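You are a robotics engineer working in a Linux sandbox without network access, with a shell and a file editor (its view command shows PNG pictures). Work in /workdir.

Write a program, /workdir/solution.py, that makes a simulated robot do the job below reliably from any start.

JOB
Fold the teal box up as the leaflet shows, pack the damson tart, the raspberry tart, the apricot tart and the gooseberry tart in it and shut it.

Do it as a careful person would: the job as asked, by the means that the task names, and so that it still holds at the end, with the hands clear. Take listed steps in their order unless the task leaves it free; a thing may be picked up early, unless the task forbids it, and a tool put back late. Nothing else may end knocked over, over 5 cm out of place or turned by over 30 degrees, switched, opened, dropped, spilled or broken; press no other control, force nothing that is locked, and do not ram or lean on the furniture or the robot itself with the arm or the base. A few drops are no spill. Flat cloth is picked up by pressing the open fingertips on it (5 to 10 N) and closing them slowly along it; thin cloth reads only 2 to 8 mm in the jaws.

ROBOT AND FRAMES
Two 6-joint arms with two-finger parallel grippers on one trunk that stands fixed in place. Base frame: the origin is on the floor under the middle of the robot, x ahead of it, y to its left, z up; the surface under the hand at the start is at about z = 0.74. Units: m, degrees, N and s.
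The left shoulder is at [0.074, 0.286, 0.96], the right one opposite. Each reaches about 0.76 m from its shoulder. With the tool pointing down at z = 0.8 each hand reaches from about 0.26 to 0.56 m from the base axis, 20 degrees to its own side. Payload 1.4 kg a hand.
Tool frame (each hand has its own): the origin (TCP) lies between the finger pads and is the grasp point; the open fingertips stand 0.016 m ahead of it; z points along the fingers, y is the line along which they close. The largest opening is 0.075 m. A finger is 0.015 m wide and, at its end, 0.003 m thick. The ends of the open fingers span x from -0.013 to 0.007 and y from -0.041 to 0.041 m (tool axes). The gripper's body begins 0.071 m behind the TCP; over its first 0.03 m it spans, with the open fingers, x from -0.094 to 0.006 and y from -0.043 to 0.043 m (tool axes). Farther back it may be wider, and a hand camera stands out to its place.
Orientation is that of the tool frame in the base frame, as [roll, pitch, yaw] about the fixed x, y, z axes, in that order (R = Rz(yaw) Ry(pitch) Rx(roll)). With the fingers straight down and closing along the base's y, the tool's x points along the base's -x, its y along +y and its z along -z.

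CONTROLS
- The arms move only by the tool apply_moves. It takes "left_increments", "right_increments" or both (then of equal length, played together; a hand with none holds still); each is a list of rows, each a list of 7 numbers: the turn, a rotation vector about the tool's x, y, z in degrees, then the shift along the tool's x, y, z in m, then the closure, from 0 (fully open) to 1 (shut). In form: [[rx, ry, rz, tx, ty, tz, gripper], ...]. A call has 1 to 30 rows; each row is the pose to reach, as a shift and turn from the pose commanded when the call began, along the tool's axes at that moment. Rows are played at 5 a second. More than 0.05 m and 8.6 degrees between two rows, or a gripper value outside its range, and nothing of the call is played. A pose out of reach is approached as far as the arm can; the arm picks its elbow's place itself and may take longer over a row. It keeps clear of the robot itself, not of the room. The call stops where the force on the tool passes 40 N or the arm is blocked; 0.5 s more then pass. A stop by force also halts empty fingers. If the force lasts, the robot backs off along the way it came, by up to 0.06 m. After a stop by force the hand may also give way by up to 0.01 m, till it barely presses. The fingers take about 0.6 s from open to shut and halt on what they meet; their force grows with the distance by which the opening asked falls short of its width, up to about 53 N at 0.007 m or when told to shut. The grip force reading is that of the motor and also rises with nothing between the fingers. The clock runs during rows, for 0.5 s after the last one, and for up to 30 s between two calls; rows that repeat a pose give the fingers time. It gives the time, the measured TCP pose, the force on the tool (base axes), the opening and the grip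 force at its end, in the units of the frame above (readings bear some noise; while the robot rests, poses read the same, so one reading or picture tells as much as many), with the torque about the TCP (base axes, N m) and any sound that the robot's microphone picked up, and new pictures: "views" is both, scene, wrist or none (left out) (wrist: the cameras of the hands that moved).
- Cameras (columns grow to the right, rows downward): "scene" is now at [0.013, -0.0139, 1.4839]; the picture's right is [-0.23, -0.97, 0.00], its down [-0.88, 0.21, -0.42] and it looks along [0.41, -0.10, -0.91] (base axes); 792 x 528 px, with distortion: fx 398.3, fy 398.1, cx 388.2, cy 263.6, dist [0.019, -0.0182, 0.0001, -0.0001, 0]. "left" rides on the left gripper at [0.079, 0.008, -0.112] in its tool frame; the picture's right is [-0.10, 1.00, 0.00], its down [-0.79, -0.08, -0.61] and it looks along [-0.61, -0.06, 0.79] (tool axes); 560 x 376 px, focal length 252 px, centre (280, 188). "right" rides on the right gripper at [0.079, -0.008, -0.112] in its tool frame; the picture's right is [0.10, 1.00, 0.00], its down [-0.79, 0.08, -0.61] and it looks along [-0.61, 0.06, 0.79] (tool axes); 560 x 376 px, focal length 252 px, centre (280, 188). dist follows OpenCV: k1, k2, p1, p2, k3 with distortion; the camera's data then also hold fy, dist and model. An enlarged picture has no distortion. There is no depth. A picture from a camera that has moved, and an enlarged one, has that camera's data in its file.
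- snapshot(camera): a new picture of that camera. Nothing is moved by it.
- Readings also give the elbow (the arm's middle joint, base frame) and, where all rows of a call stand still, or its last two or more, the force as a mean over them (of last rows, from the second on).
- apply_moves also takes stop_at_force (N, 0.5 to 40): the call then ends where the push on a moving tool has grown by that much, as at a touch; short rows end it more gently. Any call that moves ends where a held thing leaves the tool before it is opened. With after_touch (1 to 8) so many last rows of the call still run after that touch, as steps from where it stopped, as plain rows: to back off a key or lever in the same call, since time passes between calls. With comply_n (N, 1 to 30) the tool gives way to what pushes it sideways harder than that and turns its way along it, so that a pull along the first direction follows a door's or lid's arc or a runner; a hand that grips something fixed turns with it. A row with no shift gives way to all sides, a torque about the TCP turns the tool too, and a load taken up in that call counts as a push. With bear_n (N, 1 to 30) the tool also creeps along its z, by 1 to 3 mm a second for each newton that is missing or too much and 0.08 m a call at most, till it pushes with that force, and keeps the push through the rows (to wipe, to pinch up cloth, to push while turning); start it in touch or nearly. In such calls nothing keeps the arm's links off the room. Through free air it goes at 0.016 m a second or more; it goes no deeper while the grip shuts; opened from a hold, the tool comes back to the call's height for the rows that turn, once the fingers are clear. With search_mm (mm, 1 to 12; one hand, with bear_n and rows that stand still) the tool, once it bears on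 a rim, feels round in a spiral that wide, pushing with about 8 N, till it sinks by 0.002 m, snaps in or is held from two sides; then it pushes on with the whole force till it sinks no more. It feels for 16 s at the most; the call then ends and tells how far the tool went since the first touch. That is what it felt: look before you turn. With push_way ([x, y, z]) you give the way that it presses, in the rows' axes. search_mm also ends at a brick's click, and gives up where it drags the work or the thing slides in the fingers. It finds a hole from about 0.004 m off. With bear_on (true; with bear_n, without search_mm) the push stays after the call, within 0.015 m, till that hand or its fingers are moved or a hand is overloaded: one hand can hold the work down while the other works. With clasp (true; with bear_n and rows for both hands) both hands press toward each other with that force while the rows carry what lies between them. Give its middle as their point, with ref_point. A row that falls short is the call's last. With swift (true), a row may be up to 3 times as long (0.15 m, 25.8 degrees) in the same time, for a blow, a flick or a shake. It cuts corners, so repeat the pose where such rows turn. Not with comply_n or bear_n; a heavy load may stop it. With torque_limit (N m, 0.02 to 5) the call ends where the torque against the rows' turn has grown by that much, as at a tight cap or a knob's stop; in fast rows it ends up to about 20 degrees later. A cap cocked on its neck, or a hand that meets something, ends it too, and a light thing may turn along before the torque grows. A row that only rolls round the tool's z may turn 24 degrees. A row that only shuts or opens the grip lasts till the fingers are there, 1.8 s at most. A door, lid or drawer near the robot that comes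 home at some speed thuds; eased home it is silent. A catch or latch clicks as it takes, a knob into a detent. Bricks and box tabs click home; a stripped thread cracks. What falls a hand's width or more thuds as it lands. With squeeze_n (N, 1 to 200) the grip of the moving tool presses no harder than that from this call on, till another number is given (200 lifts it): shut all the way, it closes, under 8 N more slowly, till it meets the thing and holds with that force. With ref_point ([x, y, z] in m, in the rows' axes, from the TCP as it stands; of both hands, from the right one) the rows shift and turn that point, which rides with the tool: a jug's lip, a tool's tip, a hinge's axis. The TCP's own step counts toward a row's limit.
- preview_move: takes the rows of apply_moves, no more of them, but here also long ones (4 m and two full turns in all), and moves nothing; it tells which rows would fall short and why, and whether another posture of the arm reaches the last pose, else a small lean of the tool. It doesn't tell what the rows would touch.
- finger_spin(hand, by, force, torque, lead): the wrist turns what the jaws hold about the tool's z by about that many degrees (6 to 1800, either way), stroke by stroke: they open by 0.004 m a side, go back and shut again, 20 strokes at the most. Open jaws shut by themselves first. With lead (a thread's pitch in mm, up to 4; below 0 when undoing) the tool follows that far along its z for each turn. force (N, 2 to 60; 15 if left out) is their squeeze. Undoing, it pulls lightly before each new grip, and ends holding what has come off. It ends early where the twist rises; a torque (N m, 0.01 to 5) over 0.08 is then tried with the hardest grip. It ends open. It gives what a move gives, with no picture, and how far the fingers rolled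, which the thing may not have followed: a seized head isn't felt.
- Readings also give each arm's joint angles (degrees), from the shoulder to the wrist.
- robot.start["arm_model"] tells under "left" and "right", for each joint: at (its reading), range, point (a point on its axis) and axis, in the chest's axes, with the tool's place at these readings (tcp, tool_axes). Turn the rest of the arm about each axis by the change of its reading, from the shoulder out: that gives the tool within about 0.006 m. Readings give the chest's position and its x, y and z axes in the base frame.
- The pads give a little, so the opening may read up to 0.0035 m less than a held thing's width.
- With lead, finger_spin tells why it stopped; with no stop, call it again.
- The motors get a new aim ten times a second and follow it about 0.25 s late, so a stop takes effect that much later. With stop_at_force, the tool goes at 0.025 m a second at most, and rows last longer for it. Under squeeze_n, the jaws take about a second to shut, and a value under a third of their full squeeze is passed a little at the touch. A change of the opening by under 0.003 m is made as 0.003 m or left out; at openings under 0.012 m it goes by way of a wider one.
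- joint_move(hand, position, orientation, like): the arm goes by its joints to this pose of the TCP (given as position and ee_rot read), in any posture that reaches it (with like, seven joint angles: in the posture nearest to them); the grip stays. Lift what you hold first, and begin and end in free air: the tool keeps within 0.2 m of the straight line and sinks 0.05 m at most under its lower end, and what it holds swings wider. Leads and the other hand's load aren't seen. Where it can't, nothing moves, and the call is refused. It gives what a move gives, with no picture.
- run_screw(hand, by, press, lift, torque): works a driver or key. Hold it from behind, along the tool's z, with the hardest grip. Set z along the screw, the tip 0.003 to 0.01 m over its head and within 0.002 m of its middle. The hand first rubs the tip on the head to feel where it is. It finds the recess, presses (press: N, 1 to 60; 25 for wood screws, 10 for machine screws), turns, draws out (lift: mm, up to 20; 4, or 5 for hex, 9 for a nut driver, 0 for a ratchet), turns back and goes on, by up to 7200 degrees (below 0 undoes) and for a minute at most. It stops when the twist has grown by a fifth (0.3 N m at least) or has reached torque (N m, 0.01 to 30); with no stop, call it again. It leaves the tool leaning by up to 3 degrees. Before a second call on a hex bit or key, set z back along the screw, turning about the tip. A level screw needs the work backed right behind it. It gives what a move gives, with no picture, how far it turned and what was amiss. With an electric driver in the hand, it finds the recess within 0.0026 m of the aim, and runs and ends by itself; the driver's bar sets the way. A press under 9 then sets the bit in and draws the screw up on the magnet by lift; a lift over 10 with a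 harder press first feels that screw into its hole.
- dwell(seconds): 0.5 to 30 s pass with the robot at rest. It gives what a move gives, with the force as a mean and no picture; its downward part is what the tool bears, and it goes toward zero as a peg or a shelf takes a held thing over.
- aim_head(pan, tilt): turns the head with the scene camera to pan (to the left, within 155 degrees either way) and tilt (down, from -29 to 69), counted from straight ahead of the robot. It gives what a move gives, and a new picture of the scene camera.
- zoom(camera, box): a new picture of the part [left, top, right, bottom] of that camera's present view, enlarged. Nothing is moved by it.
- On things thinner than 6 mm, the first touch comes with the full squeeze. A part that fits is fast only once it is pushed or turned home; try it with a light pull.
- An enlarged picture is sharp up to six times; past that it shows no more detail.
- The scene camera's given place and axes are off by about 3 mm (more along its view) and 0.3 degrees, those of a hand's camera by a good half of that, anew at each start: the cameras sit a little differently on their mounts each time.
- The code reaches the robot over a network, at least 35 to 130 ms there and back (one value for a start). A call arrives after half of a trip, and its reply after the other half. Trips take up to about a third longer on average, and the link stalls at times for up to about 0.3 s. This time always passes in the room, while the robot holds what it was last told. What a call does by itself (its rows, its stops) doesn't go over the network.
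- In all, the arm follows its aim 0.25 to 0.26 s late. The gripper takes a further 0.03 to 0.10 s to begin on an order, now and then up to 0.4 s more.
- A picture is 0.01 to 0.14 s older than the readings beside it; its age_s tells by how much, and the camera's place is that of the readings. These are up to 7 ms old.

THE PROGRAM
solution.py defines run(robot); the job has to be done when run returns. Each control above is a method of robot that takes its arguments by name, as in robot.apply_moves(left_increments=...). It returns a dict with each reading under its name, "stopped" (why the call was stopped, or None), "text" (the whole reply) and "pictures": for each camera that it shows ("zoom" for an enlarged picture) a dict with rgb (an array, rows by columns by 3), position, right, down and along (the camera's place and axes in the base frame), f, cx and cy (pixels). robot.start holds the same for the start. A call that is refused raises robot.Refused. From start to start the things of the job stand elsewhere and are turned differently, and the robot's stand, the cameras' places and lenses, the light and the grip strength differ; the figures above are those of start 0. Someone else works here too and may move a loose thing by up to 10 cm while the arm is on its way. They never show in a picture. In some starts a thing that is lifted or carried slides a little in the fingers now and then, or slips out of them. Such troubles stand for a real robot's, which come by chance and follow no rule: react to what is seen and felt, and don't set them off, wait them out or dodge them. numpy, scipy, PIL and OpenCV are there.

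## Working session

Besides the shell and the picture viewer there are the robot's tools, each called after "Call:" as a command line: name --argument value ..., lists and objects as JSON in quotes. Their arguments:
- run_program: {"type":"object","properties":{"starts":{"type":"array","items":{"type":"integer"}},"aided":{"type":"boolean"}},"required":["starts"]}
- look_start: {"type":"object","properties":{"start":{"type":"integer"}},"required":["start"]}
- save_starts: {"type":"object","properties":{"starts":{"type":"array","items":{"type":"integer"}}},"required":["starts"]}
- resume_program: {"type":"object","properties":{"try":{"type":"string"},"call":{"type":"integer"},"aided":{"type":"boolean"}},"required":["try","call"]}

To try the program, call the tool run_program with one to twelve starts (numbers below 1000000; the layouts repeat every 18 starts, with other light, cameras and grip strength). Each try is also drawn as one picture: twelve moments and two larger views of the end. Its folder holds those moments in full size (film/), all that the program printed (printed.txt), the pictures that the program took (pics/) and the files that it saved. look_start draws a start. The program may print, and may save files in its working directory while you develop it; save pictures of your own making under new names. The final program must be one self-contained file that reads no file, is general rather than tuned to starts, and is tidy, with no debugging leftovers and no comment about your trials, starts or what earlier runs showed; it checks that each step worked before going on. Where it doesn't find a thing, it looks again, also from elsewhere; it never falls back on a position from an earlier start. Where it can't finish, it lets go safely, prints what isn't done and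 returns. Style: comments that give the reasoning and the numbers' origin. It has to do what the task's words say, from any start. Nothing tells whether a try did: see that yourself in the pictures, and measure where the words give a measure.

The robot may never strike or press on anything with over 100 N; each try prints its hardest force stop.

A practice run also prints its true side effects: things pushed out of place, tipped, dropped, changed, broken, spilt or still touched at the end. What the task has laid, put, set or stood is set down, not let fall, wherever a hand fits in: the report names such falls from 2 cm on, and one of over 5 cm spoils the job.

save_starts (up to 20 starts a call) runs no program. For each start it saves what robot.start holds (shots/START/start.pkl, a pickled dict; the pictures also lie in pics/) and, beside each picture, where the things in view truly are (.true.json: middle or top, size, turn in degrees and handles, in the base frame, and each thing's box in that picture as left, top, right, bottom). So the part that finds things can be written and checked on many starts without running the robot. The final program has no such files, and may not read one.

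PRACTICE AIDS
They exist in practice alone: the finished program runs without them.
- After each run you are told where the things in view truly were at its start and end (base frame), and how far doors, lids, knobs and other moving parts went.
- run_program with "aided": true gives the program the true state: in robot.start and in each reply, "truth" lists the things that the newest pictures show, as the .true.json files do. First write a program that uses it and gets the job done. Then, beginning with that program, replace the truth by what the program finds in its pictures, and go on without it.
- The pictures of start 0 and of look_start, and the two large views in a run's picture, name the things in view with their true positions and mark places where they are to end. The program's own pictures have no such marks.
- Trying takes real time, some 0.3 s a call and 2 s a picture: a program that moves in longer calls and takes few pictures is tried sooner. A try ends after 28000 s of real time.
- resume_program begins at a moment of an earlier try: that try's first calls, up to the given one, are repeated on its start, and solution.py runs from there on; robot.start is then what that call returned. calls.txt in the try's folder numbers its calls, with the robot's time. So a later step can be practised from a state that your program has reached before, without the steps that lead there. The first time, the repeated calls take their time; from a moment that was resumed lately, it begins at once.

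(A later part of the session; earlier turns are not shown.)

Call:
run_program --starts '[151,152,153,154,155,156,157,158,159,160,161,162]'

```text
start 151: the program ran to its end; ended at 1713 s after 693 calls; force stops 0; side effects: none; picture: runs/138_start151/film.png
truly, at the start (base frame, m): teal box middle [0.488, 0.114, 0.741], turned -16.0 degrees; damson tart middle [0.429, -0.376, 0.761], turned 12.0 degrees; teal box inside top [0.489, 0.116, 0.743], turned -16.0 degrees; raspberry tart middle [0.511, -0.358, 0.761], turned 35.0 degrees; apricot tart middle [0.41, -0.288, 0.761], turned 58.0 degrees; gooseberry tart middle [0.492, -0.27, 0.761], turned 81.0 degrees; teal box left front ear middle [0.356, 0.035, 0.741], turned to -0.0 degrees (shut 90.0, open 0.0); teal box left side middle [0.387, 0.143, 0.741], turned to 0.0 degrees (shut 90.0, open 0.0); teal box inner wall middle [0.443, -0.045, 0.741], turned to 0.0 degrees (shut 90.0, open 0.0); teal box wall top middle [0.45, -0.019, 0.741], turned to -0.0 degrees (shut 90.0, open 0.0); teal box front wall middle [0.458, 0.008, 0.741], turned to -0.0 degrees (shut 90.0, open 0.0); teal box left back ear middle [0.417, 0.249, 0.741], turned to 0.0 degrees (shut 90.0, open 0.0); teal box right front ear middle [0.559, -0.023, 0.741], turned to -0.0 degrees (shut 90.0, open 0.0); teal box back wall middle [0.518, 0.221, 0.741], turned to -0.0 degrees (shut 90.0, open 0.0); teal box right side middle [0.59, 0.085, 0.741], turned to 0.0 degrees (shut 90.0, open 0.0); cooling board middle [0.46, -0.323, 0.746], turned 12.0 degrees
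truly, at the end (base frame, m): teal box middle [0.437, 0.112, 0.741], turned 14.0 degrees; damson tart middle [0.461, 0.154, 0.752], turned 27.0 degrees; raspberry tart middle [0.479, 0.089, 0.752], turned 20.0 degrees; apricot tart middle [0.395, 0.137, 0.752], turned 72.0 degrees; gooseberry tart middle [0.413, 0.068, 0.752], turned -174.0 degrees
truly, parts that move: teal box left front ear turns from 90 (shut) to 0 (open) degrees: -0 at the start, -0.2 to 149.8 on the way, 89.6 at the end; teal box left side turns from 90 (shut) to 0 (open) degrees: 0 at the start, 0 to 132.2 on the way, 89.9 at the end; teal box inner wall turns from 90 (shut) to 0 (open) degrees: 0 at the start, 0 to 104.9 on the way, 92 at the end; teal box wall top turns from 90 (shut) to 0 (open) degrees: -0 at the start, -0 to 97.2 on the way, 87.1 at the end; teal box front wall turns from 90 (shut) to 0 (open) degrees: -0 at the start, -0 to 91 on the way, 89.4 at the end; teal box left back ear turns from 90 (shut) to 0 (open) degrees: 0 at the start, -0.3 to 149.9 on the way, 89.4 at the end; teal box right front ear turns from 90 (shut) to 0 (open) degrees: -0 at the start, -0 to 148.2 on the way, 89.6 at the end; teal box back wall turns from 90 (shut) to 0 (open) degrees: -0 at the start, -1.7 to 90.5 on the way, 87.5 at the end
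raising the sides: the left hand lost its hold
The box is folded, packed and shut.

start 152: the program ran to its end; ended at 1542 s after 614 calls; force stops 0; side effects: none; picture: runs/138_start152/film.png
truly, at the start (base frame, m): teal box middle [0.388, 0.035, 0.741], turned -2.0 degrees; damson tart middle [0.526, -0.325, 0.761], turned -32.0 degrees; teal box inside top [0.388, 0.037, 0.743], turned -2.0 degrees; raspberry tart middle [0.598, -0.369, 0.761], turned -9.0 degrees; apricot tart middle [0.574, -0.248, 0.761], turned 14.0 degrees; gooseberry tart middle [0.645, -0.293, 0.761], turned 37.0 degrees; teal box left side middle [0.282, 0.039, 0.741], turned to 0.0 degrees (shut 90.0, open 0.0); teal box left front ear middle [0.278, -0.074, 0.741], turned to -0.0 degrees (shut 90.0, open 0.0); teal box left back ear middle [0.286, 0.149, 0.741], turned to 0.0 degrees (shut 90.0, open 0.0); teal box inner wall middle [0.382, -0.13, 0.741], turned to 0.0 degrees (shut 90.0, open 0.0); teal box front wall middle [0.384, -0.076, 0.741], turned to -0.0 degrees (shut 90.0, open 0.0); teal box wall top middle [0.383, -0.103, 0.741], turned to -0.0 degrees (shut 90.0, open 0.0); teal box back wall middle [0.391, 0.146, 0.741], turned to -0.0 degrees (shut 90.0, open 0.0); cooling board middle [0.586, -0.309, 0.746], turned -32.0 degrees; teal box right side middle [0.493, 0.031, 0.741], turned to 0.0 degrees (shut 90.0, open 0.0); teal box right front ear middle [0.489, -0.081, 0.741], turned to -0.0 degrees (shut 90.0, open 0.0)
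truly, at the end (base frame, m): teal box middle [0.423, 0.129, 0.741], turned 14.0 degrees; damson tart middle [0.448, 0.173, 0.752], turned -17.0 degrees; raspberry tart middle [0.382, 0.157, 0.752], turned 5.0 degrees
truly, parts that move: teal box left side turns from 90 (shut) to 0 (open) degrees: 0 at the start, 0 to 132.8 on the way, 89.5 at the end; teal box left front ear turns from 90 (shut) to 0 (open) degrees: -0 at the start, -0.8 to 148 on the way, 89.6 at the end; teal box left back ear turns from 90 (shut) to 0 (open) degrees: 0 at the start, -0.3 to 149.3 on the way, 89.4 at the end; teal box inner wall turns from 90 (shut) to 0 (open) degrees: 0 at the start, 0 to 106.8 on the way, 92.4 at the end; teal box front wall turns from 90 (shut) to 0 (open) degrees: -0 at the start, -0 to 90.8 on the way, 89.4 at the end; teal box wall top turns from 90 (shut) to 0 (open) degrees: -0 at the start, -0 to 97.5 on the way, 86.7 at the end; teal box back wall turns from 90 (shut) to 0 (open) degrees: -0 at the start, -1 to 90.5 on the way, 87.4 at the end; teal box right side turns from 90 (shut) to 0 (open) degrees: 0 at the start, 0 to 133.5 on the way, 89.3 at the end
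The box is folded, packed and shut.

start 153: the program ran to its end; ended at 1604 s after 624 calls; force stops 0; side effects: none; picture: runs/138_start153/film.png
truly, at the start (base frame, m): teal box middle [0.341, 0.189, 0.741], turned 35.0 degrees; damson tart middle [0.388, -0.19, 0.761], turned -64.0 degrees; teal box inside top [0.34, 0.191, 0.743], turned 35.0 degrees; raspberry tart middle [0.424, -0.266, 0.761], turned -41.0 degrees; apricot tart middle [0.469, -0.151, 0.761], turned -18.0 degrees; gooseberry tart middle [0.505, -0.227, 0.761], turned 5.0 degrees; cooling board middle [0.446, -0.209, 0.746], turned -64.0 degrees; teal box left front ear middle [0.318, 0.037, 0.741], turned to -0.0 degrees (shut 90.0, open 0.0); teal box left side middle [0.254, 0.129, 0.741], turned to 0.0 degrees (shut 90.0, open 0.0); teal box front wall middle [0.404, 0.098, 0.741], turned to -0.0 degrees (shut 90.0, open 0.0); teal box wall top middle [0.42, 0.076, 0.741], turned to -0.0 degrees (shut 90.0, open 0.0); teal box inner wall middle [0.435, 0.053, 0.741], turned to 0.0 degrees (shut 90.0, open 0.0); teal box left back ear middle [0.192, 0.22, 0.741], turned to 0.0 degrees (shut 90.0, open 0.0); teal box back wall middle [0.278, 0.28, 0.741], turned to -0.0 degrees (shut 90.0, open 0.0); teal box right front ear middle [0.492, 0.157, 0.741], turned to -0.0 degrees (shut 90.0, open 0.0); teal box right side middle [0.428, 0.249, 0.741], turned to -0.0 degrees (shut 90.0, open 0.0)
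truly, at the end (base frame, m): teal box middle [0.422, 0.147, 0.741], turned 14.0 degrees; damson tart middle [0.446, 0.191, 0.752], turned -63.0 degrees; teal box inside top [0.421, 0.149, 0.743], turned 14.0 degrees; raspberry tart middle [0.464, 0.121, 0.752], turned -56.0 degrees; apricot tart middle [0.378, 0.172, 0.752], turned -3.0 degrees; gooseberry tart middle [0.399, 0.101, 0.752], turned 110.0 degrees
truly, parts that move: teal box left front ear turns from 90 (shut) to 0 (open) degrees: -0 at the start, -0.7 to 148.5 on the way, 89.6 at the end; teal box left side turns from 90 (shut) to 0 (open) degrees: 0 at the start, 0 to 133.3 on the way, 89.6 at the end; teal box front wall turns from 90 (shut) to 0 (open) degrees: -0 at the start, -0 to 91.1 on the way, 89.4 at the end; teal box wall top turns from 90 (shut) to 0 (open) degrees: -0 at the start, -0 to 97.3 on the way, 86.6 at the end; teal box inner wall turns from 90 (shut) to 0 (open) degrees: 0 at the start, 0 to 106.4 on the way, 92.5 at the end; teal box left back ear turns from 90 (shut) to 0 (open) degrees: 0 at the start, -0.1 to 150.1 on the way, 89.5 at the end; teal box back wall turns from 90 (shut) to 0 (open) degrees: -0 at the start, -0.5 to 90.5 on the way, 88.5 at the end; teal box right front ear turns from 90 (shut) to 0 (open) degrees: -0 at the start, -0.1 to 147.8 on the way, 89.6 at the end
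The box is folded, packed and shut.

start 154: the program ran to its end; ended at 1752 s after 674 calls; force stops 0; side effects: none; picture: runs/138_start154/film.png
truly, at the start (base frame, m): teal box middle [0.314, 0.326, 0.741], turned 19.0 degrees; damson tart middle [0.358, -0.183, 0.761], turned -18.0 degrees; teal box inside top [0.314, 0.327, 0.743], turned 19.0 degrees; raspberry tart middle [0.438, -0.21, 0.761], turned 5.0 degrees; apricot tart middle [0.387, -0.098, 0.761], turned 28.0 degrees; gooseberry tart middle [0.467, -0.124, 0.761], turned 51.0 degrees; teal box inner wall middle [0.367, 0.169, 0.741], turned to 0.0 degrees (shut 90.0, open 0.0); teal box wall top middle [0.359, 0.195, 0.741], turned to -0.0 degrees (shut 90.0, open 0.0); teal box left front ear middle [0.251, 0.185, 0.741], turned to -0.0 degrees (shut 90.0, open 0.0); teal box front wall middle [0.35, 0.221, 0.741], turned to -0.0 degrees (shut 90.0, open 0.0); cooling board middle [0.412, -0.154, 0.746], turned -18.0 degrees; teal box right front ear middle [0.45, 0.253, 0.741], turned to -0.0 degrees (shut 90.0, open 0.0); teal box left side middle [0.214, 0.291, 0.741], turned to 0.0 degrees (shut 90.0, open 0.0); teal box right side middle [0.414, 0.36, 0.741], turned to 0.0 degrees (shut 90.0, open 0.0); teal box left back ear middle [0.179, 0.396, 0.741], turned to 0.0 degrees (shut 90.0, open 0.0); teal box back wall middle [0.278, 0.43, 0.741], turned to -0.0 degrees (shut 90.0, open 0.0)
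truly, at the end (base frame, m): teal box middle [0.419, 0.149, 0.741], turned 15.0 degrees; damson tart middle [0.445, 0.193, 0.752], turned -3.0 degrees; teal box inside top [0.418, 0.151, 0.743], turned 15.0 degrees; raspberry tart middle [0.464, 0.125, 0.752], turned -10.0 degrees; apricot tart middle [0.375, 0.174, 0.752], turned 43.0 degrees; gooseberry tart middle [0.395, 0.105, 0.752], turned 96.0 degrees; wooden peg middle [0.25, -0.92, 0.748], turned -75.0 degrees; peg tin middle [0.39, -0.88, 0.765], turned -90.0 degrees
truly, parts that move: teal box inner wall turns from 90 (shut) to 0 (open) degrees: 0 at the start, 0 to 106.9 on the way, 93.3 at the end; teal box wall top turns from 90 (shut) to 0 (open) degrees: -0 at the start, -0 to 97.7 on the way, 85.8 at the end; teal box left front ear turns from 90 (shut) to 0 (open) degrees: -0 at the start, -0.6 to 147.3 on the way, 89.6 at the end; teal box front wall turns from 90 (shut) to 0 (open) degrees: -0 at the start, -0 to 90.9 on the way, 89.4 at the end; teal box right front ear turns from 90 (shut) to 0 (open) degrees: -0 at the start, -0 to 146.8 on the way, 89.6 at the end; teal box left side turns from 90 (shut) to 0 (open) degrees: 0 at the start, -0.1 to 133.2 on the way, 89.3 at the end; teal box right side turns from 90 (shut) to 0 (open) degrees: 0 at the start, 0 to 134.1 on the way, 89.5 at the end; teal box left back ear turns from 90 (shut) to 0 (open) degrees: 0 at the start, -0.5 to 149.5 on the way, 89.4 at the end
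The box is folded, packed and shut.

start 155: the program ran to its end; ended at 1663 s after 656 calls; force stops 0; side effects: none; picture: runs/138_start155/film.png
truly, at the start (base frame, m): teal box middle [0.344, 0.268, 0.741], turned -15.0 degrees; damson tart middle [0.503, -0.049, 0.761], turned -169.0 degrees; teal box inside top [0.344, 0.27, 0.743], turned -15.0 degrees; raspberry tart middle [0.421, -0.064, 0.761], turned -146.0 degrees; apricot tart middle [0.52, -0.137, 0.761], turned -123.0 degrees; gooseberry tart middle [0.437, -0.153, 0.761], turned -100.0 degrees; teal box front wall middle [0.316, 0.161, 0.741], turned to -0.0 degrees (shut 90.0, open 0.0); teal box wall top middle [0.309, 0.135, 0.741], turned to -0.0 degrees (shut 90.0, open 0.0); teal box inner wall middle [0.302, 0.109, 0.741], turned to 0.0 degrees (shut 90.0, open 0.0); teal box right front ear middle [0.417, 0.132, 0.741], turned to -0.0 degrees (shut 90.0, open 0.0); teal box right side middle [0.446, 0.241, 0.741], turned to 0.0 degrees (shut 90.0, open 0.0); teal box left front ear middle [0.213, 0.186, 0.741], turned to -0.0 degrees (shut 90.0, open 0.0); teal box left side middle [0.242, 0.295, 0.741], turned to 0.0 degrees (shut 90.0, open 0.0); teal box back wall middle [0.372, 0.375, 0.741], turned to -0.0 degrees (shut 90.0, open 0.0); teal box right back ear middle [0.474, 0.348, 0.741], turned to 0.0 degrees (shut 90.0, open 0.0); teal box left back ear middle [0.27, 0.402, 0.741], turned to 0.0 degrees (shut 90.0, open 0.0)
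truly, at the end (base frame, m): teal box middle [0.418, 0.141, 0.741], turned 14.0 degrees; damson tart middle [0.443, 0.184, 0.752], turned -153.0 degrees; teal box inside top [0.418, 0.142, 0.743], turned 14.0 degrees; raspberry tart middle [0.373, 0.167, 0.752], turned -131.0 degrees; apricot tart middle [0.459, 0.117, 0.752], turned -138.0 degrees; gooseberry tart middle [0.392, 0.097, 0.752], turned -55.0 degrees; wooden peg middle [0.301, -0.92, 0.748], turned -75.0 degrees
truly, parts that move: teal box front wall turns from 90 (shut) to 0 (open) degrees: -0 at the start, -0 to 91.3 on the way, 89.4 at the end; teal box wall top turns from 90 (shut) to 0 (open) degrees: -0 at the start, -0 to 96.7 on the way, 86.1 at the end; teal box inner wall turns from 90 (shut) to 0 (open) degrees: 0 at the start, 0 to 106.3 on the way, 93.1 at the end; teal box right front ear turns from 90 (shut) to 0 (open) degrees: -0 at the start, -0 to 147.5 on the way, 89.6 at the end; teal box right side turns from 90 (shut) to 0 (open) degrees: 0 at the start, 0 to 134.1 on the way, 89.4 at the end; teal box left front ear turns from 90 (shut) to 0 (open) degrees: -0 at the start, -1 to 148.3 on the way, 89.6 at the end; teal box left side turns from 90 (shut) to 0 (open) degrees: 0 at the start, 0 to 132.5 on the way, 89.3 at the end; teal box back wall turns from 90 (shut) to 0 (open) degrees: -0 at the start, -0.8 to 90.5 on the way, 87.4 at the end
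The box is folded, packed and shut.

start 156: the program ran to its end; ended at 1576 s after 621 calls; force stops 0; side effects: none; picture: runs/138_start156/film.png
truly, at the start (base frame, m): teal box middle [0.434, 0.338, 0.741], turned -5.0 degrees; damson tart middle [0.392, 0.015, 0.761], turned -149.0 degrees; teal box inside top [0.434, 0.34, 0.743], turned -5.0 degrees; raspberry tart middle [0.319, -0.028, 0.761], turned -126.0 degrees; apricot tart middle [0.438, -0.063, 0.761], turned -103.0 degrees; gooseberry tart middle [0.365, -0.105, 0.761], turned -80.0 degrees; teal box left front ear middle [0.319, 0.235, 0.741], turned to -0.0 degrees (shut 90.0, open 0.0); teal box left side middle [0.329, 0.347, 0.741], turned to 0.0 degrees (shut 90.0, open 0.0); teal box front wall middle [0.424, 0.228, 0.741], turned to -0.0 degrees (shut 90.0, open 0.0); teal box wall top middle [0.421, 0.2, 0.741], turned to -0.0 degrees (shut 90.0, open 0.0); teal box inner wall middle [0.419, 0.173, 0.741], turned to 0.0 degrees (shut 90.0, open 0.0); teal box left back ear middle [0.339, 0.457, 0.741], turned to 0.0 degrees (shut 90.0, open 0.0); teal box right front ear middle [0.529, 0.216, 0.741], turned to -0.0 degrees (shut 90.0, open 0.0); teal box back wall middle [0.444, 0.448, 0.741], turned to -0.0 degrees (shut 90.0, open 0.0); teal box right side middle [0.539, 0.328, 0.741], turned to 0.0 degrees (shut 90.0, open 0.0); cooling board middle [0.379, -0.045, 0.746], turned -149.0 degrees
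truly, at the end (base frame, m): teal box middle [0.415, 0.178, 0.741], turned 0.0 degrees; damson tart middle [0.382, 0.213, 0.752], turned -75.0 degrees; teal box inside top [0.415, 0.18, 0.743], turned 0.0 degrees; raspberry tart middle [0.452, 0.143, 0.752], turned -97.0 degrees; apricot tart middle [0.382, 0.141, 0.752], turned -14.0 degrees; gooseberry tart middle [0.451, 0.214, 0.752], turned -81.0 degrees; wooden peg middle [0.351, -0.87, 0.748], turned -75.0 degrees
truly, parts that move: teal box left front ear turns from 90 (shut) to 0 (open) degrees: -0 at the start, -0.7 to 149.4 on the way, 89.6 at the end; teal box left side turns from 90 (shut) to 0 (open) degrees: 0 at the start, 0 to 133.1 on the way, 89.5 at the end; teal box front wall turns from 90 (shut) to 0 (open) degrees: -0 at the start, -0 to 91 on the way, 89.4 at the end; teal box wall top turns from 90 (shut) to 0 (open) degrees: -0 at the start, -0 to 97.7 on the way, 86 at the end; teal box inner wall turns from 90 (shut) to 0 (open) degrees: 0 at the start, 0 to 103 on the way, 93.1 at the end; teal box left back ear turns from 90 (shut) to 0 (open) degrees: 0 at the start, -0.1 to 150.3 on the way, 89.4 at the end; teal box right front ear turns from 90 (shut) to 0 (open) degrees: -0 at the start, -0.1 to 145.8 on the way, 89.6 at the end; teal box back wall turns from 90 (shut) to 0 (open) degrees: -0 at the start, -0.7 to 90.5 on the way, 87.4 at the end
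The box is folded, packed and shut.

start 157: the program ran to its end; ended at 1591 s after 625 calls; force stops 0; side effects: none; picture: runs/138_start157/film.png
truly, at the start (base frame, m): teal box middle [0.408, 0.082, 0.741], turned 13.0 degrees; damson tart middle [0.442, -0.299, 0.761], turned 137.0 degrees; teal box inside top [0.408, 0.083, 0.743], turned 13.0 degrees; raspberry tart middle [0.381, -0.241, 0.761], turned 160.0 degrees; apricot tart middle [0.38, -0.364, 0.761], turned -177.0 degrees; gooseberry tart middle [0.319, -0.307, 0.761], turned -154.0 degrees; teal box left side middle [0.305, 0.058, 0.741], turned to 0.0 degrees (shut 90.0, open 0.0); teal box left front ear middle [0.331, -0.052, 0.741], turned to -0.0 degrees (shut 90.0, open 0.0); cooling board middle [0.38, -0.303, 0.746], turned 137.0 degrees; teal box left back ear middle [0.28, 0.165, 0.741], turned to 0.0 degrees (shut 90.0, open 0.0); teal box front wall middle [0.433, -0.026, 0.741], turned to -0.0 degrees (shut 90.0, open 0.0); teal box wall top middle [0.439, -0.053, 0.741], turned to -0.0 degrees (shut 90.0, open 0.0); teal box inner wall middle [0.445, -0.079, 0.741], turned to 0.0 degrees (shut 90.0, open 0.0); teal box back wall middle [0.383, 0.19, 0.741], turned to -0.0 degrees (shut 90.0, open 0.0); teal box right side middle [0.511, 0.106, 0.741], turned to 0.0 degrees (shut 90.0, open 0.0); teal box left lid wing middle [0.265, 0.274, 0.741], turned to 0.0 degrees (shut 90.0, open 0.0)
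truly, at the end (base frame, m): teal box middle [0.426, 0.141, 0.741], turned 14.0 degrees; damson tart middle [0.45, 0.186, 0.752], turned 137.0 degrees; raspberry tart middle [0.468, 0.116, 0.752], turned 145.0 degrees; apricot tart middle [0.385, 0.166, 0.752], turned -147.0 degrees; gooseberry tart middle [0.403, 0.097, 0.752], turned -80.0 degrees
truly, parts that move: teal box left side turns from 90 (shut) to 0 (open) degrees: 0 at the start, 0 to 133 on the way, 89.5 at the end; teal box left front ear turns from 90 (shut) to 0 (open) degrees: -0 at the start, -1 to 144.6 on the way, 89.6 at the end; teal box left back ear turns from 90 (shut) to 0 (open) degrees: 0 at the start, -0.3 to 149.5 on the way, 89.4 at the end; teal box front wall turns from 90 (shut) to 0 (open) degrees: -0 at the start, -0 to 90.7 on the way, 89.4 at the end; teal box wall top turns from 90 (shut) to 0 (open) degrees: -0 at the start, -0 to 97.2 on the way, 87.4 at the end; teal box inner wall turns from 90 (shut) to 0 (open) degrees: 0 at the start, 0 to 105.5 on the way, 91.8 at the end; teal box back wall turns from 90 (shut) to 0 (open) degrees: -0 at the start, -0.9 to 90.5 on the way, 87.4 at the end; teal box right side turns from 90 (shut) to 0 (open) degrees: 0 at the start, 0 to 132.7 on the way, 89.3 at the end
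The box is folded, packed and shut.

start 158: the program ran to its end; ended at 1721 s after 690 calls; force stops 0; side effects: none; picture: runs/138_start158/film.png
truly, at the start (base frame, m): teal box middle [0.468, 0.136, 0.741], turned -23.0 degrees; damson tart middle [0.483, -0.315, 0.761], turned 43.0 degrees; teal box inside top [0.469, 0.138, 0.743], turned -23.0 degrees; raspberry tart middle [0.544, -0.257, 0.761], turned 66.0 degrees; apricot tart middle [0.422, -0.249, 0.761], turned 89.0 degrees; gooseberry tart middle [0.483, -0.192, 0.761], turned 112.0 degrees; teal box left front ear middle [0.327, 0.074, 0.742], turned to -0.0 degrees (shut 90.0, open 0.0); teal box left side middle [0.371, 0.178, 0.741], turned to 0.0 degrees (shut 90.0, open 0.0); teal box front wall middle [0.424, 0.034, 0.741], turned to -0.0 degrees (shut 90.0, open 0.0); teal box wall top middle [0.414, 0.009, 0.741], turned to -0.0 degrees (shut 90.0, open 0.0); teal box inner wall middle [0.403, -0.016, 0.741], turned to -0.0 degrees (shut 90.0, open 0.0); teal box left back ear middle [0.414, 0.279, 0.741], turned to 0.0 degrees (shut 90.0, open 0.0); teal box right front ear middle [0.521, -0.009, 0.741], turned to -0.0 degrees (shut 90.0, open 0.0); teal box back wall middle [0.511, 0.238, 0.742], turned to 0.0 degrees (shut 90.0, open 0.0); teal box right side middle [0.565, 0.095, 0.741], turned to -0.0 degrees (shut 90.0, open 0.0); teal box left lid wing middle [0.466, 0.375, 0.742], turned to 0.0 degrees (shut 90.0, open 0.0)
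truly, at the end (base frame, m): teal box middle [0.417, 0.138, 0.741], turned 15.0 degrees; damson tart middle [0.44, 0.182, 0.752], turned 58.0 degrees; teal box inside top [0.416, 0.14, 0.743], turned 15.0 degrees; raspberry tart middle [0.373, 0.163, 0.752], turned 81.0 degrees; apricot tart middle [0.457, 0.114, 0.752], turned 74.0 degrees; gooseberry tart middle [0.391, 0.094, 0.752], turned 157.0 degrees
truly, parts that move: teal box left front ear turns from 90 (shut) to 0 (open) degrees: -0 at the start, -0.7 to 150.2 on the way, 89.6 at the end; teal box left side turns from 90 (shut) to 0 (open) degrees: 0 at the start, 0 to 132.5 on the way, 89.3 at the end; teal box front wall turns from 90 (shut) to 0 (open) degrees: -0 at the start, -0 to 90.7 on the way, 89.4 at the end; teal box wall top turns from 90 (shut) to 0 (open) degrees: -0 at the start, -0 to 94.1 on the way, 86 at the end; teal box inner wall turns from 90 (shut) to 0 (open) degrees: -0 at the start, -0 to 105.4 on the way, 93.2 at the end; teal box left back ear turns from 90 (shut) to 0 (open) degrees: 0 at the start, -0.2 to 149.8 on the way, 89.4 at the end; teal box right front ear turns from 90 (shut) to 0 (open) degrees: -0 at the start, -0.1 to 147.9 on the way, 89.6 at the end; teal box back wall turns from 90 (shut) to 0 (open) degrees: 0 at the start, -1.1 to 90.5 on the way, 87.4 at the end
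raising the sides: the left hand lost its hold
turning the front ears in: the left hand missed the card
rolling the front wall over: the front wall hasn't come up
rolling the front wall over: the fingers slid off the wall
The box is folded, packed and shut.

start 159: the program ran to its end; ended at 1932 s after 776 calls; force stops 0; side effects: none; picture: runs/138_start159/film.png
truly, at the start (base frame, m): teal box middle [0.328, 0.156, 0.741], turned -5.0 degrees; damson tart middle [0.567, -0.119, 0.761], turned 84.0 degrees; teal box inside top [0.328, 0.157, 0.743], turned -5.0 degrees; raspberry tart middle [0.576, -0.036, 0.761], turned 107.0 degrees; apricot tart middle [0.477, -0.109, 0.761], turned 130.0 degrees; gooseberry tart middle [0.487, -0.026, 0.761], turned 153.0 degrees; teal box left side middle [0.222, 0.164, 0.741], turned to 0.0 degrees (shut 90.0, open 0.0); teal box front wall middle [0.318, 0.045, 0.741], turned to -0.0 degrees (shut 90.0, open 0.0); teal box inner wall middle [0.314, -0.009, 0.741], turned to 0.0 degrees (shut 90.0, open 0.0); teal box wall top middle [0.316, 0.018, 0.741], turned to -0.0 degrees (shut 90.0, open 0.0); teal box left front ear middle [0.213, 0.052, 0.741], turned to -0.0 degrees (shut 90.0, open 0.0); teal box right side middle [0.433, 0.147, 0.741], turned to 0.0 degrees (shut 90.0, open 0.0); teal box back wall middle [0.337, 0.266, 0.741], turned to -0.0 degrees (shut 90.0, open 0.0); teal box left back ear middle [0.232, 0.274, 0.741], turned to 0.0 degrees (shut 90.0, open 0.0); teal box right front ear middle [0.423, 0.035, 0.741], turned to -0.0 degrees (shut 90.0, open 0.0); teal box right back ear middle [0.442, 0.257, 0.741], turned to 0.0 degrees (shut 90.0, open 0.0)
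truly, at the end (base frame, m): teal box middle [0.421, 0.142, 0.741], turned 15.0 degrees; teal box inside top [0.42, 0.143, 0.743], turned 15.0 degrees; raspberry tart middle [0.467, 0.116, 0.752], turned 92.0 degrees; apricot tart middle [0.378, 0.165, 0.752], turned 144.0 degrees; gooseberry tart middle [0.399, 0.095, 0.752], turned -103.0 degrees; wooden peg middle [0.301, -0.92, 0.748], turned -75.0 degrees
truly, parts that move: teal box left side turns from 90 (shut) to 0 (open) degrees: 0 at the start, 0 to 133.2 on the way, 89.7 at the end; teal box front wall turns from 90 (shut) to 0 (open) degrees: -0 at the start, -0.5 to 90.7 on the way, 89.4 at the end; teal box inner wall turns from 90 (shut) to 0 (open) degrees: 0 at the start, 0 to 106.6 on the way, 92.4 at the end; teal box wall top turns from 90 (shut) to 0 (open) degrees: -0 at the start, -0 to 97.5 on the way, 86.7 at the end; teal box left front ear turns from 90 (shut) to 0 (open) degrees: -0 at the start, -0.8 to 145.8 on the way, 89.6 at the end; teal box right side turns from 90 (shut) to 0 (open) degrees: 0 at the start, 0 to 133.2 on the way, 89.3 at the end; teal box back wall turns from 90 (shut) to 0 (open) degrees: -0 at the start, -0.9 to 90.5 on the way, 87.4 at the end; teal box left back ear turns from 90 (shut) to 0 (open) degrees: 0 at the start, -0.3 to 149.6 on the way, 89.4 at the end
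rolling the front wall over: the front wall hasn't come up
packing the damson tart: the damson tart has been moved
The box is folded, packed and shut.

start 160: the program ran to its end; ended at 1528 s after 624 calls; force stops 0; side effects: none; picture: runs/138_start160/film.png
truly, at the start (base frame, m): teal box middle [0.35, 0.087, 0.741], turned 52.0 degrees; damson tart middle [0.505, -0.209, 0.761], turned 157.0 degrees; teal box inside top [0.349, 0.088, 0.743], turned 52.0 degrees; raspberry tart middle [0.427, -0.176, 0.761], turned -180.0 degrees; apricot tart middle [0.47, -0.292, 0.761], turned -157.0 degrees; gooseberry tart middle [0.392, -0.259, 0.761], turned -134.0 degrees; teal box left side middle [0.285, 0.003, 0.741], turned to 0.0 degrees (shut 90.0, open 0.0); teal box left back ear middle [0.198, 0.07, 0.741], turned to 0.0 degrees (shut 90.0, open 0.0); teal box back wall middle [0.262, 0.154, 0.741], turned to -0.0 degrees (shut 90.0, open 0.0); cooling board middle [0.449, -0.234, 0.746], turned 157.0 degrees; teal box left front ear middle [0.375, -0.066, 0.741], turned to -0.0 degrees (shut 90.0, open 0.0); teal box right side middle [0.415, 0.17, 0.741], turned to -0.0 degrees (shut 90.0, open 0.0); teal box front wall middle [0.438, 0.019, 0.741], turned to -0.0 degrees (shut 90.0, open 0.0); teal box right back ear middle [0.327, 0.237, 0.741], turned to 0.0 degrees (shut 90.0, open 0.0); teal box lid middle [0.179, 0.219, 0.741], turned to -0.0 degrees (shut 90.0, open 0.0); teal box wall top middle [0.459, 0.002, 0.741], turned to 0.0 degrees (shut 90.0, open 0.0)
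truly, at the end (base frame, m): teal box middle [0.419, 0.142, 0.741], turned 14.0 degrees; damson tart middle [0.443, 0.186, 0.752], turned 158.0 degrees; teal box inside top [0.419, 0.143, 0.743], turned 14.0 degrees; raspberry tart middle [0.461, 0.115, 0.752], turned 165.0 degrees; apricot tart middle [0.376, 0.166, 0.752], turned -143.0 degrees; gooseberry tart middle [0.397, 0.096, 0.752], turned -32.0 degrees
truly, parts that move: teal box left side turns from 90 (shut) to 0 (open) degrees: 0 at the start, 0 to 133 on the way, 89.6 at the end; teal box left back ear turns from 90 (shut) to 0 (open) degrees: 0 at the start, -0.2 to 150 on the way, 89.4 at the end; teal box back wall turns from 90 (shut) to 0 (open) degrees: -0 at the start, -0.4 to 90.5 on the way, 87.5 at the end; teal box left front ear turns from 90 (shut) to 0 (open) degrees: -0 at the start, -1 to 148.8 on the way, 89.6 at the end; teal box right side turns from 90 (shut) to 0 (open) degrees: -0 at the start, -0 to 133 on the way, 89.6 at the end; teal box front wall turns from 90 (shut) to 0 (open) degrees: -0 at the start, -0 to 90.8 on the way, 89.4 at the end; teal box right back ear turns from 90 (shut) to 0 (open) degrees: 0 at the start, -0.1 to 148.1 on the way, 89.4 at the end; teal box lid turns from 90 (shut) to 0 (open) degrees: -0 at the start, -1.7 to 94.5 on the way, 94.5 at the end
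raising the sides: the box has changed its shape on the way
packing the gooseberry tart: the gooseberry tart has been moved
The box is folded, packed and shut.

start 161: the program ran to its end; ended at 1534 s after 614 calls; force stops 0; side effects: none; picture: runs/138_start161/film.png
truly, at the start (base frame, m): teal box middle [0.463, 0.247, 0.741], turned 17.0 degrees; damson tart middle [0.386, -0.218, 0.761], turned 28.0 degrees; teal box inside top [0.463, 0.249, 0.743], turned 17.0 degrees; raspberry tart middle [0.46, -0.179, 0.761], turned 51.0 degrees; apricot tart middle [0.343, -0.139, 0.761], turned 74.0 degrees; gooseberry tart middle [0.417, -0.099, 0.761], turned 97.0 degrees; cooling board middle [0.401, -0.159, 0.746], turned 28.0 degrees; teal box left front ear middle [0.396, 0.109, 0.741], turned to -0.0 degrees (shut 90.0, open 0.0); teal box left side middle [0.362, 0.216, 0.741], turned to 0.0 degrees (shut 90.0, open 0.0); teal box front wall middle [0.496, 0.141, 0.741], turned to -0.0 degrees (shut 90.0, open 0.0); teal box wall top middle [0.504, 0.115, 0.741], turned to -0.0 degrees (shut 90.0, open 0.0); teal box left back ear middle [0.33, 0.322, 0.741], turned to 0.0 degrees (shut 90.0, open 0.0); teal box inner wall middle [0.512, 0.09, 0.741], turned to 0.0 degrees (shut 90.0, open 0.0); teal box back wall middle [0.431, 0.353, 0.741], turned to -0.0 degrees (shut 90.0, open 0.0); teal box right front ear middle [0.597, 0.171, 0.741], turned to -0.0 degrees (shut 90.0, open 0.0); teal box right side middle [0.564, 0.278, 0.741], turned to 0.0 degrees (shut 90.0, open 0.0)
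truly, at the end (base frame, m): teal box middle [0.432, 0.134, 0.741], turned 15.0 degrees; damson tart middle [0.456, 0.174, 0.752], turned 42.0 degrees; teal box inside top [0.432, 0.135, 0.743], turned 15.0 degrees; raspberry tart middle [0.388, 0.156, 0.752], turned 65.0 degrees; apricot tart middle [0.473, 0.107, 0.752], turned 43.0 degrees; gooseberry tart middle [0.407, 0.089, 0.752], turned 141.0 degrees; wooden peg middle [0.35, -0.87, 0.748], turned -75.0 degrees
truly, parts that move: teal box left front ear turns from 90 (shut) to 0 (open) degrees: -0 at the start, -0.8 to 147.4 on the way, 89.6 at the end; teal box left side turns from 90 (shut) to 0 (open) degrees: 0 at the start, 0 to 132.2 on the way, 89.6 at the end; teal box front wall turns from 90 (shut) to 0 (open) degrees: -0 at the start, -0 to 91.1 on the way, 89.4 at the end; teal box wall top turns from 90 (shut) to 0 (open) degrees: -0 at the start, -0 to 97 on the way, 87.7 at the end; teal box left back ear turns from 90 (shut) to 0 (open) degrees: 0 at the start, -0.1 to 149.5 on the way, 89.4 at the end; teal box inner wall turns from 90 (shut) to 0 (open) degrees: 0 at the start, 0 to 104 on the way, 91.5 at the end; teal box back wall turns from 90 (shut) to 0 (open) degrees: -0 at the start, -0.8 to 90.5 on the way, 87.4 at the end; teal box right front ear turns from 90 (shut) to 0 (open) degrees: -0 at the start, -0.3 to 147.6 on the way, 89.6 at the end
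The box is folded, packed and shut.

start 162: the program ran to its end; ended at 1593 s after 630 calls; force stops 0; side effects: none; picture: runs/138_start162/film.png
truly, at the start (base frame, m): teal box middle [0.368, 0.126, 0.741], turned 37.0 degrees; damson tart middle [0.396, -0.217, 0.761], turned -147.0 degrees; teal box inside top [0.367, 0.127, 0.743], turned 37.0 degrees; raspberry tart middle [0.326, -0.263, 0.761], turned -124.0 degrees; apricot tart middle [0.445, -0.292, 0.761], turned -101.0 degrees; gooseberry tart middle [0.375, -0.338, 0.761], turned -78.0 degrees; teal box left side middle [0.284, 0.063, 0.741], turned to 0.0 degrees (shut 90.0, open 0.0); cooling board middle [0.385, -0.278, 0.746], turned -147.0 degrees; teal box left front ear middle [0.351, -0.027, 0.741], turned to -0.0 degrees (shut 90.0, open 0.0); teal box left back ear middle [0.218, 0.151, 0.741], turned to 0.0 degrees (shut 90.0, open 0.0); teal box front wall middle [0.435, 0.037, 0.741], turned to -0.0 degrees (shut 90.0, open 0.0); teal box back wall middle [0.302, 0.215, 0.741], turned to -0.0 degrees (shut 90.0, open 0.0); teal box wall top middle [0.451, 0.015, 0.741], turned to -0.0 degrees (shut 90.0, open 0.0); teal box inner wall middle [0.467, -0.006, 0.741], turned to 0.0 degrees (shut 90.0, open 0.0); teal box left lid wing middle [0.16, 0.244, 0.741], turned to 0.0 degrees (shut 90.0, open 0.0); teal box right side middle [0.453, 0.189, 0.741], turned to 0.0 degrees (shut 90.0, open 0.0)
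truly, at the end (base frame, m): teal box middle [0.424, 0.143, 0.741], turned 14.0 degrees; damson tart middle [0.45, 0.185, 0.752], turned -147.0 degrees; raspberry tart middle [0.467, 0.116, 0.752], turned -169.0 degrees; apricot tart middle [0.381, 0.169, 0.752], turned -71.0 degrees; gooseberry tart middle [0.4, 0.096, 0.752], turned 27.0 degrees
truly, parts that move: teal box left side turns from 90 (shut) to 0 (open) degrees: 0 at the start, 0 to 132.4 on the way, 89.5 at the end; teal box left front ear turns from 90 (shut) to 0 (open) degrees: -0 at the start, -0.6 to 149.5 on the way, 89.6 at the end; teal box left back ear turns from 90 (shut) to 0 (open) degrees: 0 at the start, 0 to 149.5 on the way, 89.4 at the end; teal box front wall turns from 90 (shut) to 0 (open) degrees: -0 at the start, -0 to 91 on the way, 89.4 at the end; teal box back wall turns from 90 (shut) to 0 (open) degrees: -0 at the start, -0.7 to 90.5 on the way, 87.4 at the end; teal box wall top turns from 90 (shut) to 0 (open) degrees: -0 at the start, -0 to 97.7 on the way, 86.4 at the end; teal box inner wall turns from 90 (shut) to 0 (open) degrees: 0 at the start, 0 to 106.2 on the way, 92.7 at the end; teal box left lid wing turns from 90 (shut) to 0 (open) degrees: 0 at the start, 0 to 147.6 on the way, 87.8 at the end
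The box is folded, packed and shut.
```

```bash
cd /workdir; cat tools/ends.py; python3 tools/ends.py 138
```

```text
import sys,glob,cv2,numpy as np
ims=[]
for d in sorted(glob.glob('/workdir/runs/%s_*'%sys.argv[1]),key=lambda d:int(d.split('start')[1])):
    f=sorted(glob.glob(d+'/pics/*zoom.png'),key=lambda f:int(f.split('/')[-1].split('_')[0]))[-1]
    im=cv2.resize(cv2.imread(f),(396,264),interpolation=cv2.INTER_AREA); im=(255*(im/255.)**0.75).astype(np.uint8); cv2.putText(im,d.split('start')[1],(3,18),0,.7,(0,0,255),2); ims.append(im)
while len(ims)%4: ims.append(0*ims[0])
cv2.imwrite('/tmp/a.png',np.vstack([np.hstack(ims[i:i+4]) for i in range(0,len(ims),4)]))
```

View /tmp/a.png

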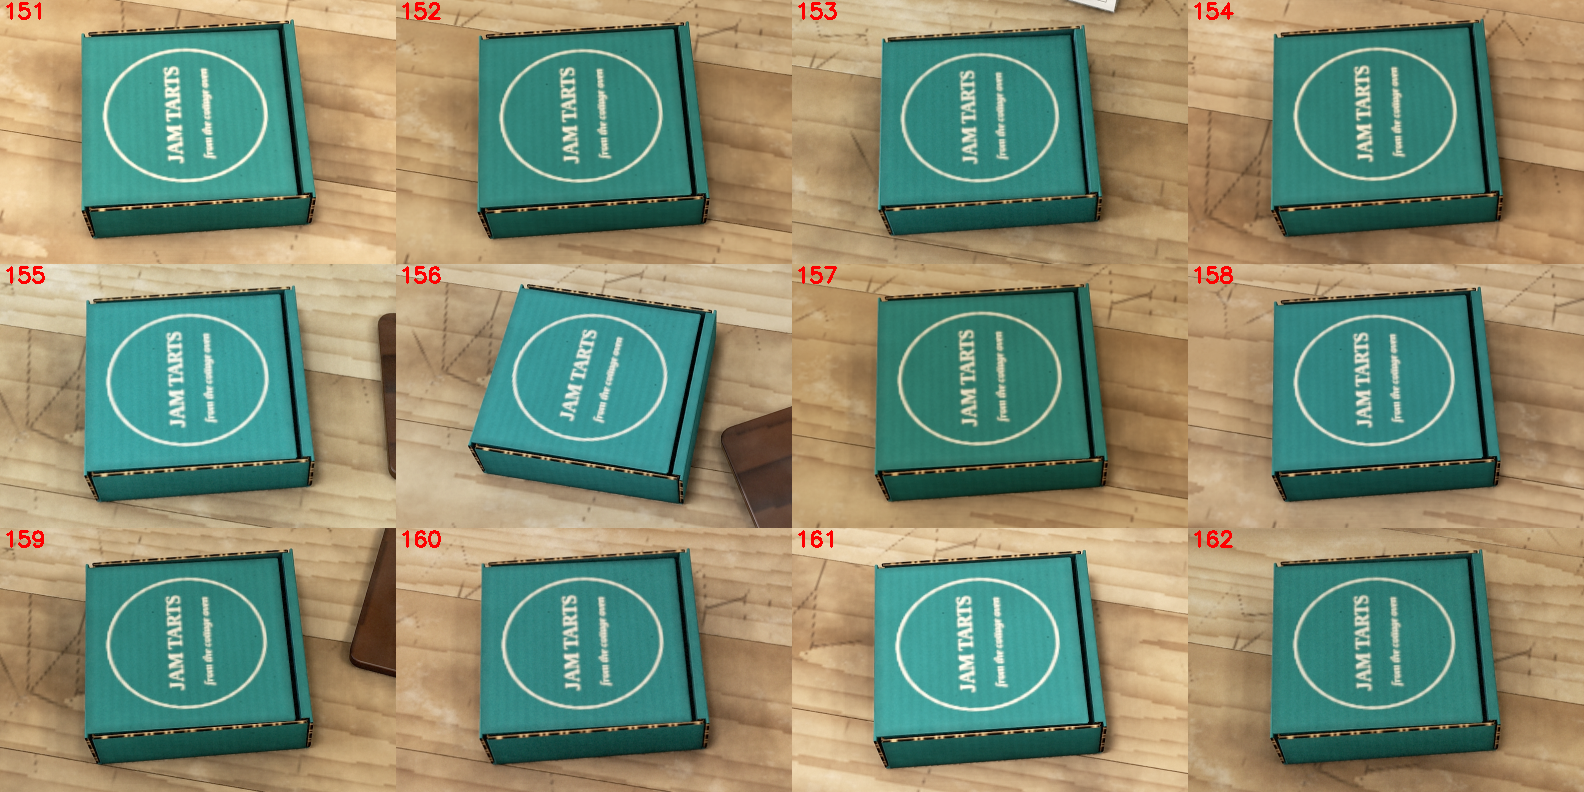

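```bash
cd /workdir && ls runs/138_start158 runs/138_start158/pics | head -30; ls runs/138_start158/pics | wc -l; grep -n "zoom" runs/138_start158/calls.txt | sed -n '1,200p' | cut -c1-110 | awk 'NR>60 && NR<110'
```

```text
runs/138_start158:
calls.txt
film
film.png
pics
printed.txt
solution.py

runs/138_start158/pics:
000_left.json
000_left.png
000_right.json
000_right.png
000_scene.json
000_scene.png
008_scene.json
008_scene.png
009_zoom.json
009_zoom.png
010_zoom.json
010_zoom.png
011_zoom.json
011_zoom.png
012_zoom.json
012_zoom.png
016_zoom.json
016_zoom.png
019_zoom.json
019_zoom.png
023_zoom.json
302
213:213 488.1 s zoom
214:214 488.4 s zoom
217:217 503.9 s zoom
223:223 517.3 s zoom
224:224 517.5 s zoom
227:227 535.1 s zoom
238:238 556.8 s zoom
239:239 557.1 s zoom
242:242 575.5 s zoom
254:254 610.5 s zoom
255:255 610.7 s zoom
258:258 626.9 s zoom
269:269 649.6 s zoom
270:270 649.9 s zoom
272:272 662.9 s zoom
283:283 690.7 s zoom
284:284 691.0 s zoom
286:286 701.9 s zoom
297:297 731.4 s zoom
298:298 731.6 s zoom
301:301 747.6 s zoom
312:312 770.0 s zoom
313:313 770.2 s zoom
316:316 784.6 s zoom
328:328 818.0 s zoom
329:329 818.2 s zoom
331:331 829.1 s zoom
342:342 855.2 s zoom
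354:354 882.8 s zoom
355:355 883.0 s zoom
357:357 902.0 s zoom
395:395 986.8 s zoom
396:396 987.0 s zoom
399:399 1007.6 s zoom
407:407 1024.2 s zoom
408:408 1024.4 s zoom
411:411 1038.8 s zoom
414:414 1048.1 s zoom
429:429 1093.7 s zoom
430:430 1094.0 s zoom
433:433 1109.2 s zoom
436:436 1117.7 s zoom
451:451 1162.4 s zoom
452:452 1162.6 s zoom
454:454 1171.4 s zoom
463:463 1191.6 s zoom
464:464 1191.8 s zoom
466:466 1200.7 s zoom
475:475 1221.9 s zoom
```

```bash
cd /workdir && cat > tools/mont.py <<'E'
import sys,glob,cv2,numpy as np
# usage: mont.py RUN_startN:call,call ...
ims=[]
for a in sys.argv[1:]:
    d,cs=a.split(':')
    for c in cs.split(','):
        im=cv2.resize(cv2.imread('/workdir/runs/%s/pics/%03d_zoom.png'%(d,int(c))),(396,264),interpolation=cv2.INTER_AREA); im=(255*(im/255.)**0.75).astype(np.uint8); cv2.putText(im,d.split('start')[1]+'#'+c,(3,18),0,.7,(0,0,255),2); ims.append(im)
while len(ims)%4: ims.append(0*ims[0])
cv2.imwrite('/tmp/a.png',np.vstack([np.hstack(ims[i:i+4]) for i in range(0,len(ims),4)]))
E
for s in 159 152; do grep zoom runs/138_start$s/calls.txt | awk '{printf "%s ", $1}'; echo; done
```

```text
8 9 10 11 14 17 20 23 26 29 32 35 38 41 44 48 52 53 55 56 60 63 66 69 72 75 79 82 85 88 91 94 98 99 101 102 105 112 113 116 132 133 136 146 147 150 160 161 164 174 175 178 194 195 198 209 210 213 225 226 229 240 241 244 256 257 259 268 269 272 283 284 286 297 298 300 311 312 314 326 327 330 341 342 345 357 358 361 372 373 376 388 389 391 402 414 415 417 428 454 455 458 464 465 468 471 486 487 490 493 508 509 511 520 521 523 532 533 536 547 548 551 563 564 567 577 578 581 592 593 595 606 607 609 620 621 623 635 636 640 647 648 652 663 673 674 678 689 699 700 704 715 725 726 730 741 751 752 755 775 776 
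7 8 9 10 13 16 19 22 25 28 31 34 37 40 43 46 50 51 53 54 58 61 64 67 70 73 76 79 82 85 89 92 96 97 99 100 103 113 114 117 128 129 132 144 145 148 159 160 162 171 172 175 186 187 189 200 201 204 216 217 220 231 232 235 247 248 251 262 263 266 278 279 281 292 318 319 322 328 329 332 335 350 351 354 357 372 373 375 384 385 387 396 397 400 412 413 416 426 427 429 440 441 443 454 455 457 468 469 471 482 483 486 497 507 508 511 522 532 533 536 547 557 558 561 579 589 590 593 613 614 
```

```bash
cd /workdir && python3 tools/mont.py 138_start158:329,342,355,396,408 138_start159:389,402,415,428,752 138_start152:292,590
```

```text
[ WARN:0@0.007] global loadsave.cpp:275 findDecoder imread_('/workdir/runs/138_start158/pics/329_zoom.png'): can't open/read file: check file path/integrity
Traceback (most recent call last):
  File "/workdir/tools/mont.py", line 7, in <module>
    im=cv2.resize(cv2.imread('/workdir/runs/%s/pics/%03d_zoom.png'%(d,int(c))),(396,264),interpolation=cv2.INTER_AREA); im=(255*(im/255.)**0.75).astype(np.uint8); cv2.putText(im,d.split('start')[1]+'#'+c,(3,18),0,.7,(0,0,255),2); ims.append(im)
cv2.error: OpenCV(4.12.0) /io/opencv/modules/imgproc/src/resize.cpp:4208: error: (-215:Assertion failed) !ssize.empty() in function 'resize'
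```

View /tmp/a.png

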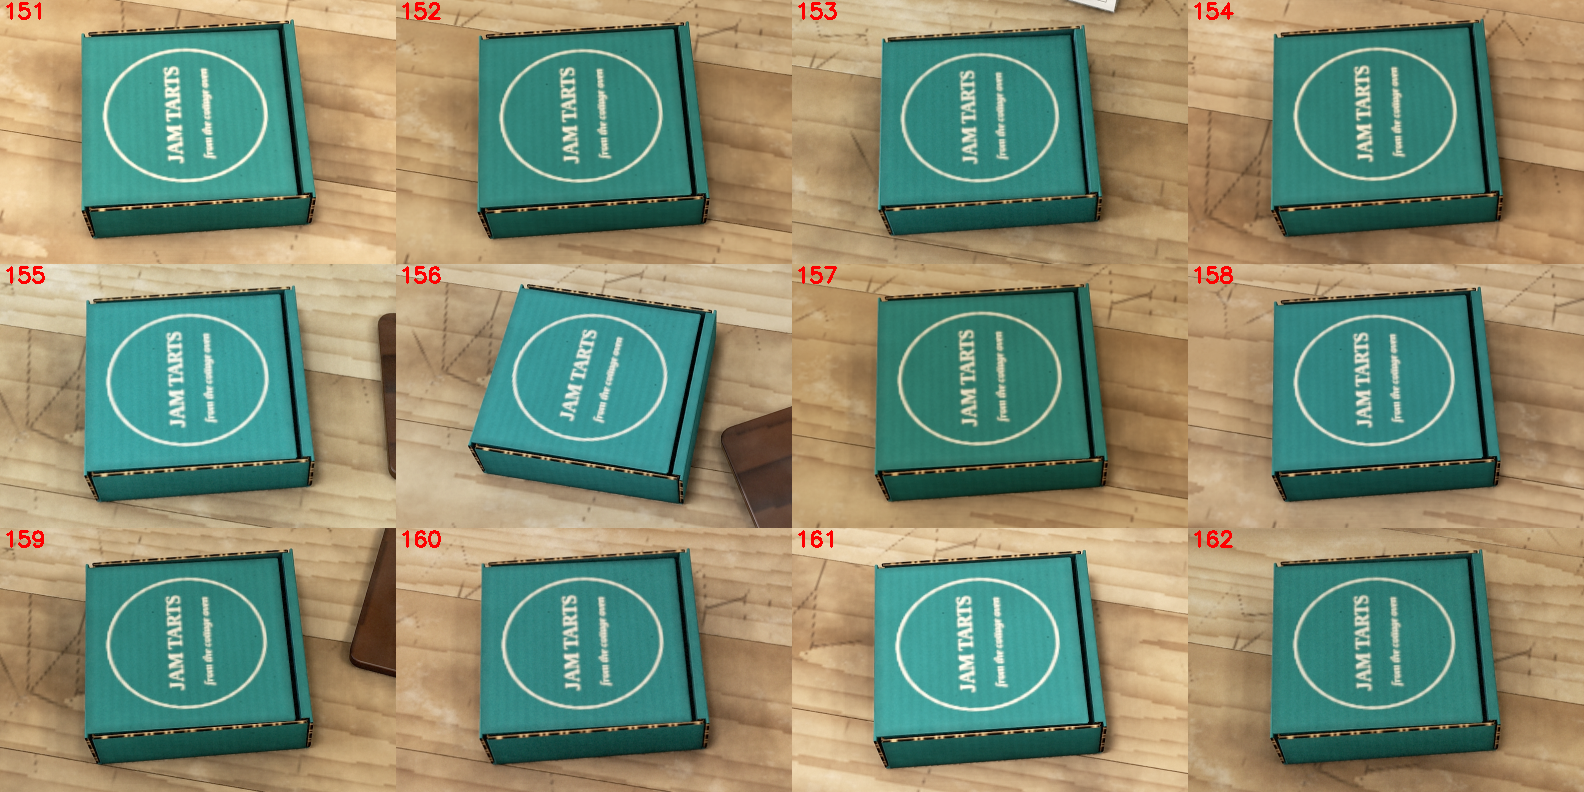

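```bash
cd /workdir && sed -i 's/(d,int(c))/(d,int(c)+1)/' tools/mont.py && python3 tools/mont.py 138_start158:329,342,355,396,408 138_start159:389,402,415,428,752 138_start152:292,590
```

```text
[ WARN:0@0.041] global loadsave.cpp:275 findDecoder imread_('/workdir/runs/138_start158/pics/356_zoom.png'): can't open/read file: check file path/integrity
Traceback (most recent call last):
  File "/workdir/tools/mont.py", line 7, in <module>
    im=cv2.resize(cv2.imread('/workdir/runs/%s/pics/%03d_zoom.png'%(d,int(c)+1)),(396,264),interpolation=cv2.INTER_AREA); im=(255*(im/255.)**0.75).astype(np.uint8); cv2.putText(im,d.split('start')[1]+'#'+c,(3,18),0,.7,(0,0,255),2); ims.append(im)
cv2.error: OpenCV(4.12.0) /io/opencv/modules/imgproc/src/resize.cpp:4208: error: (-215:Assertion failed) !ssize.empty() in function 'resize'
```

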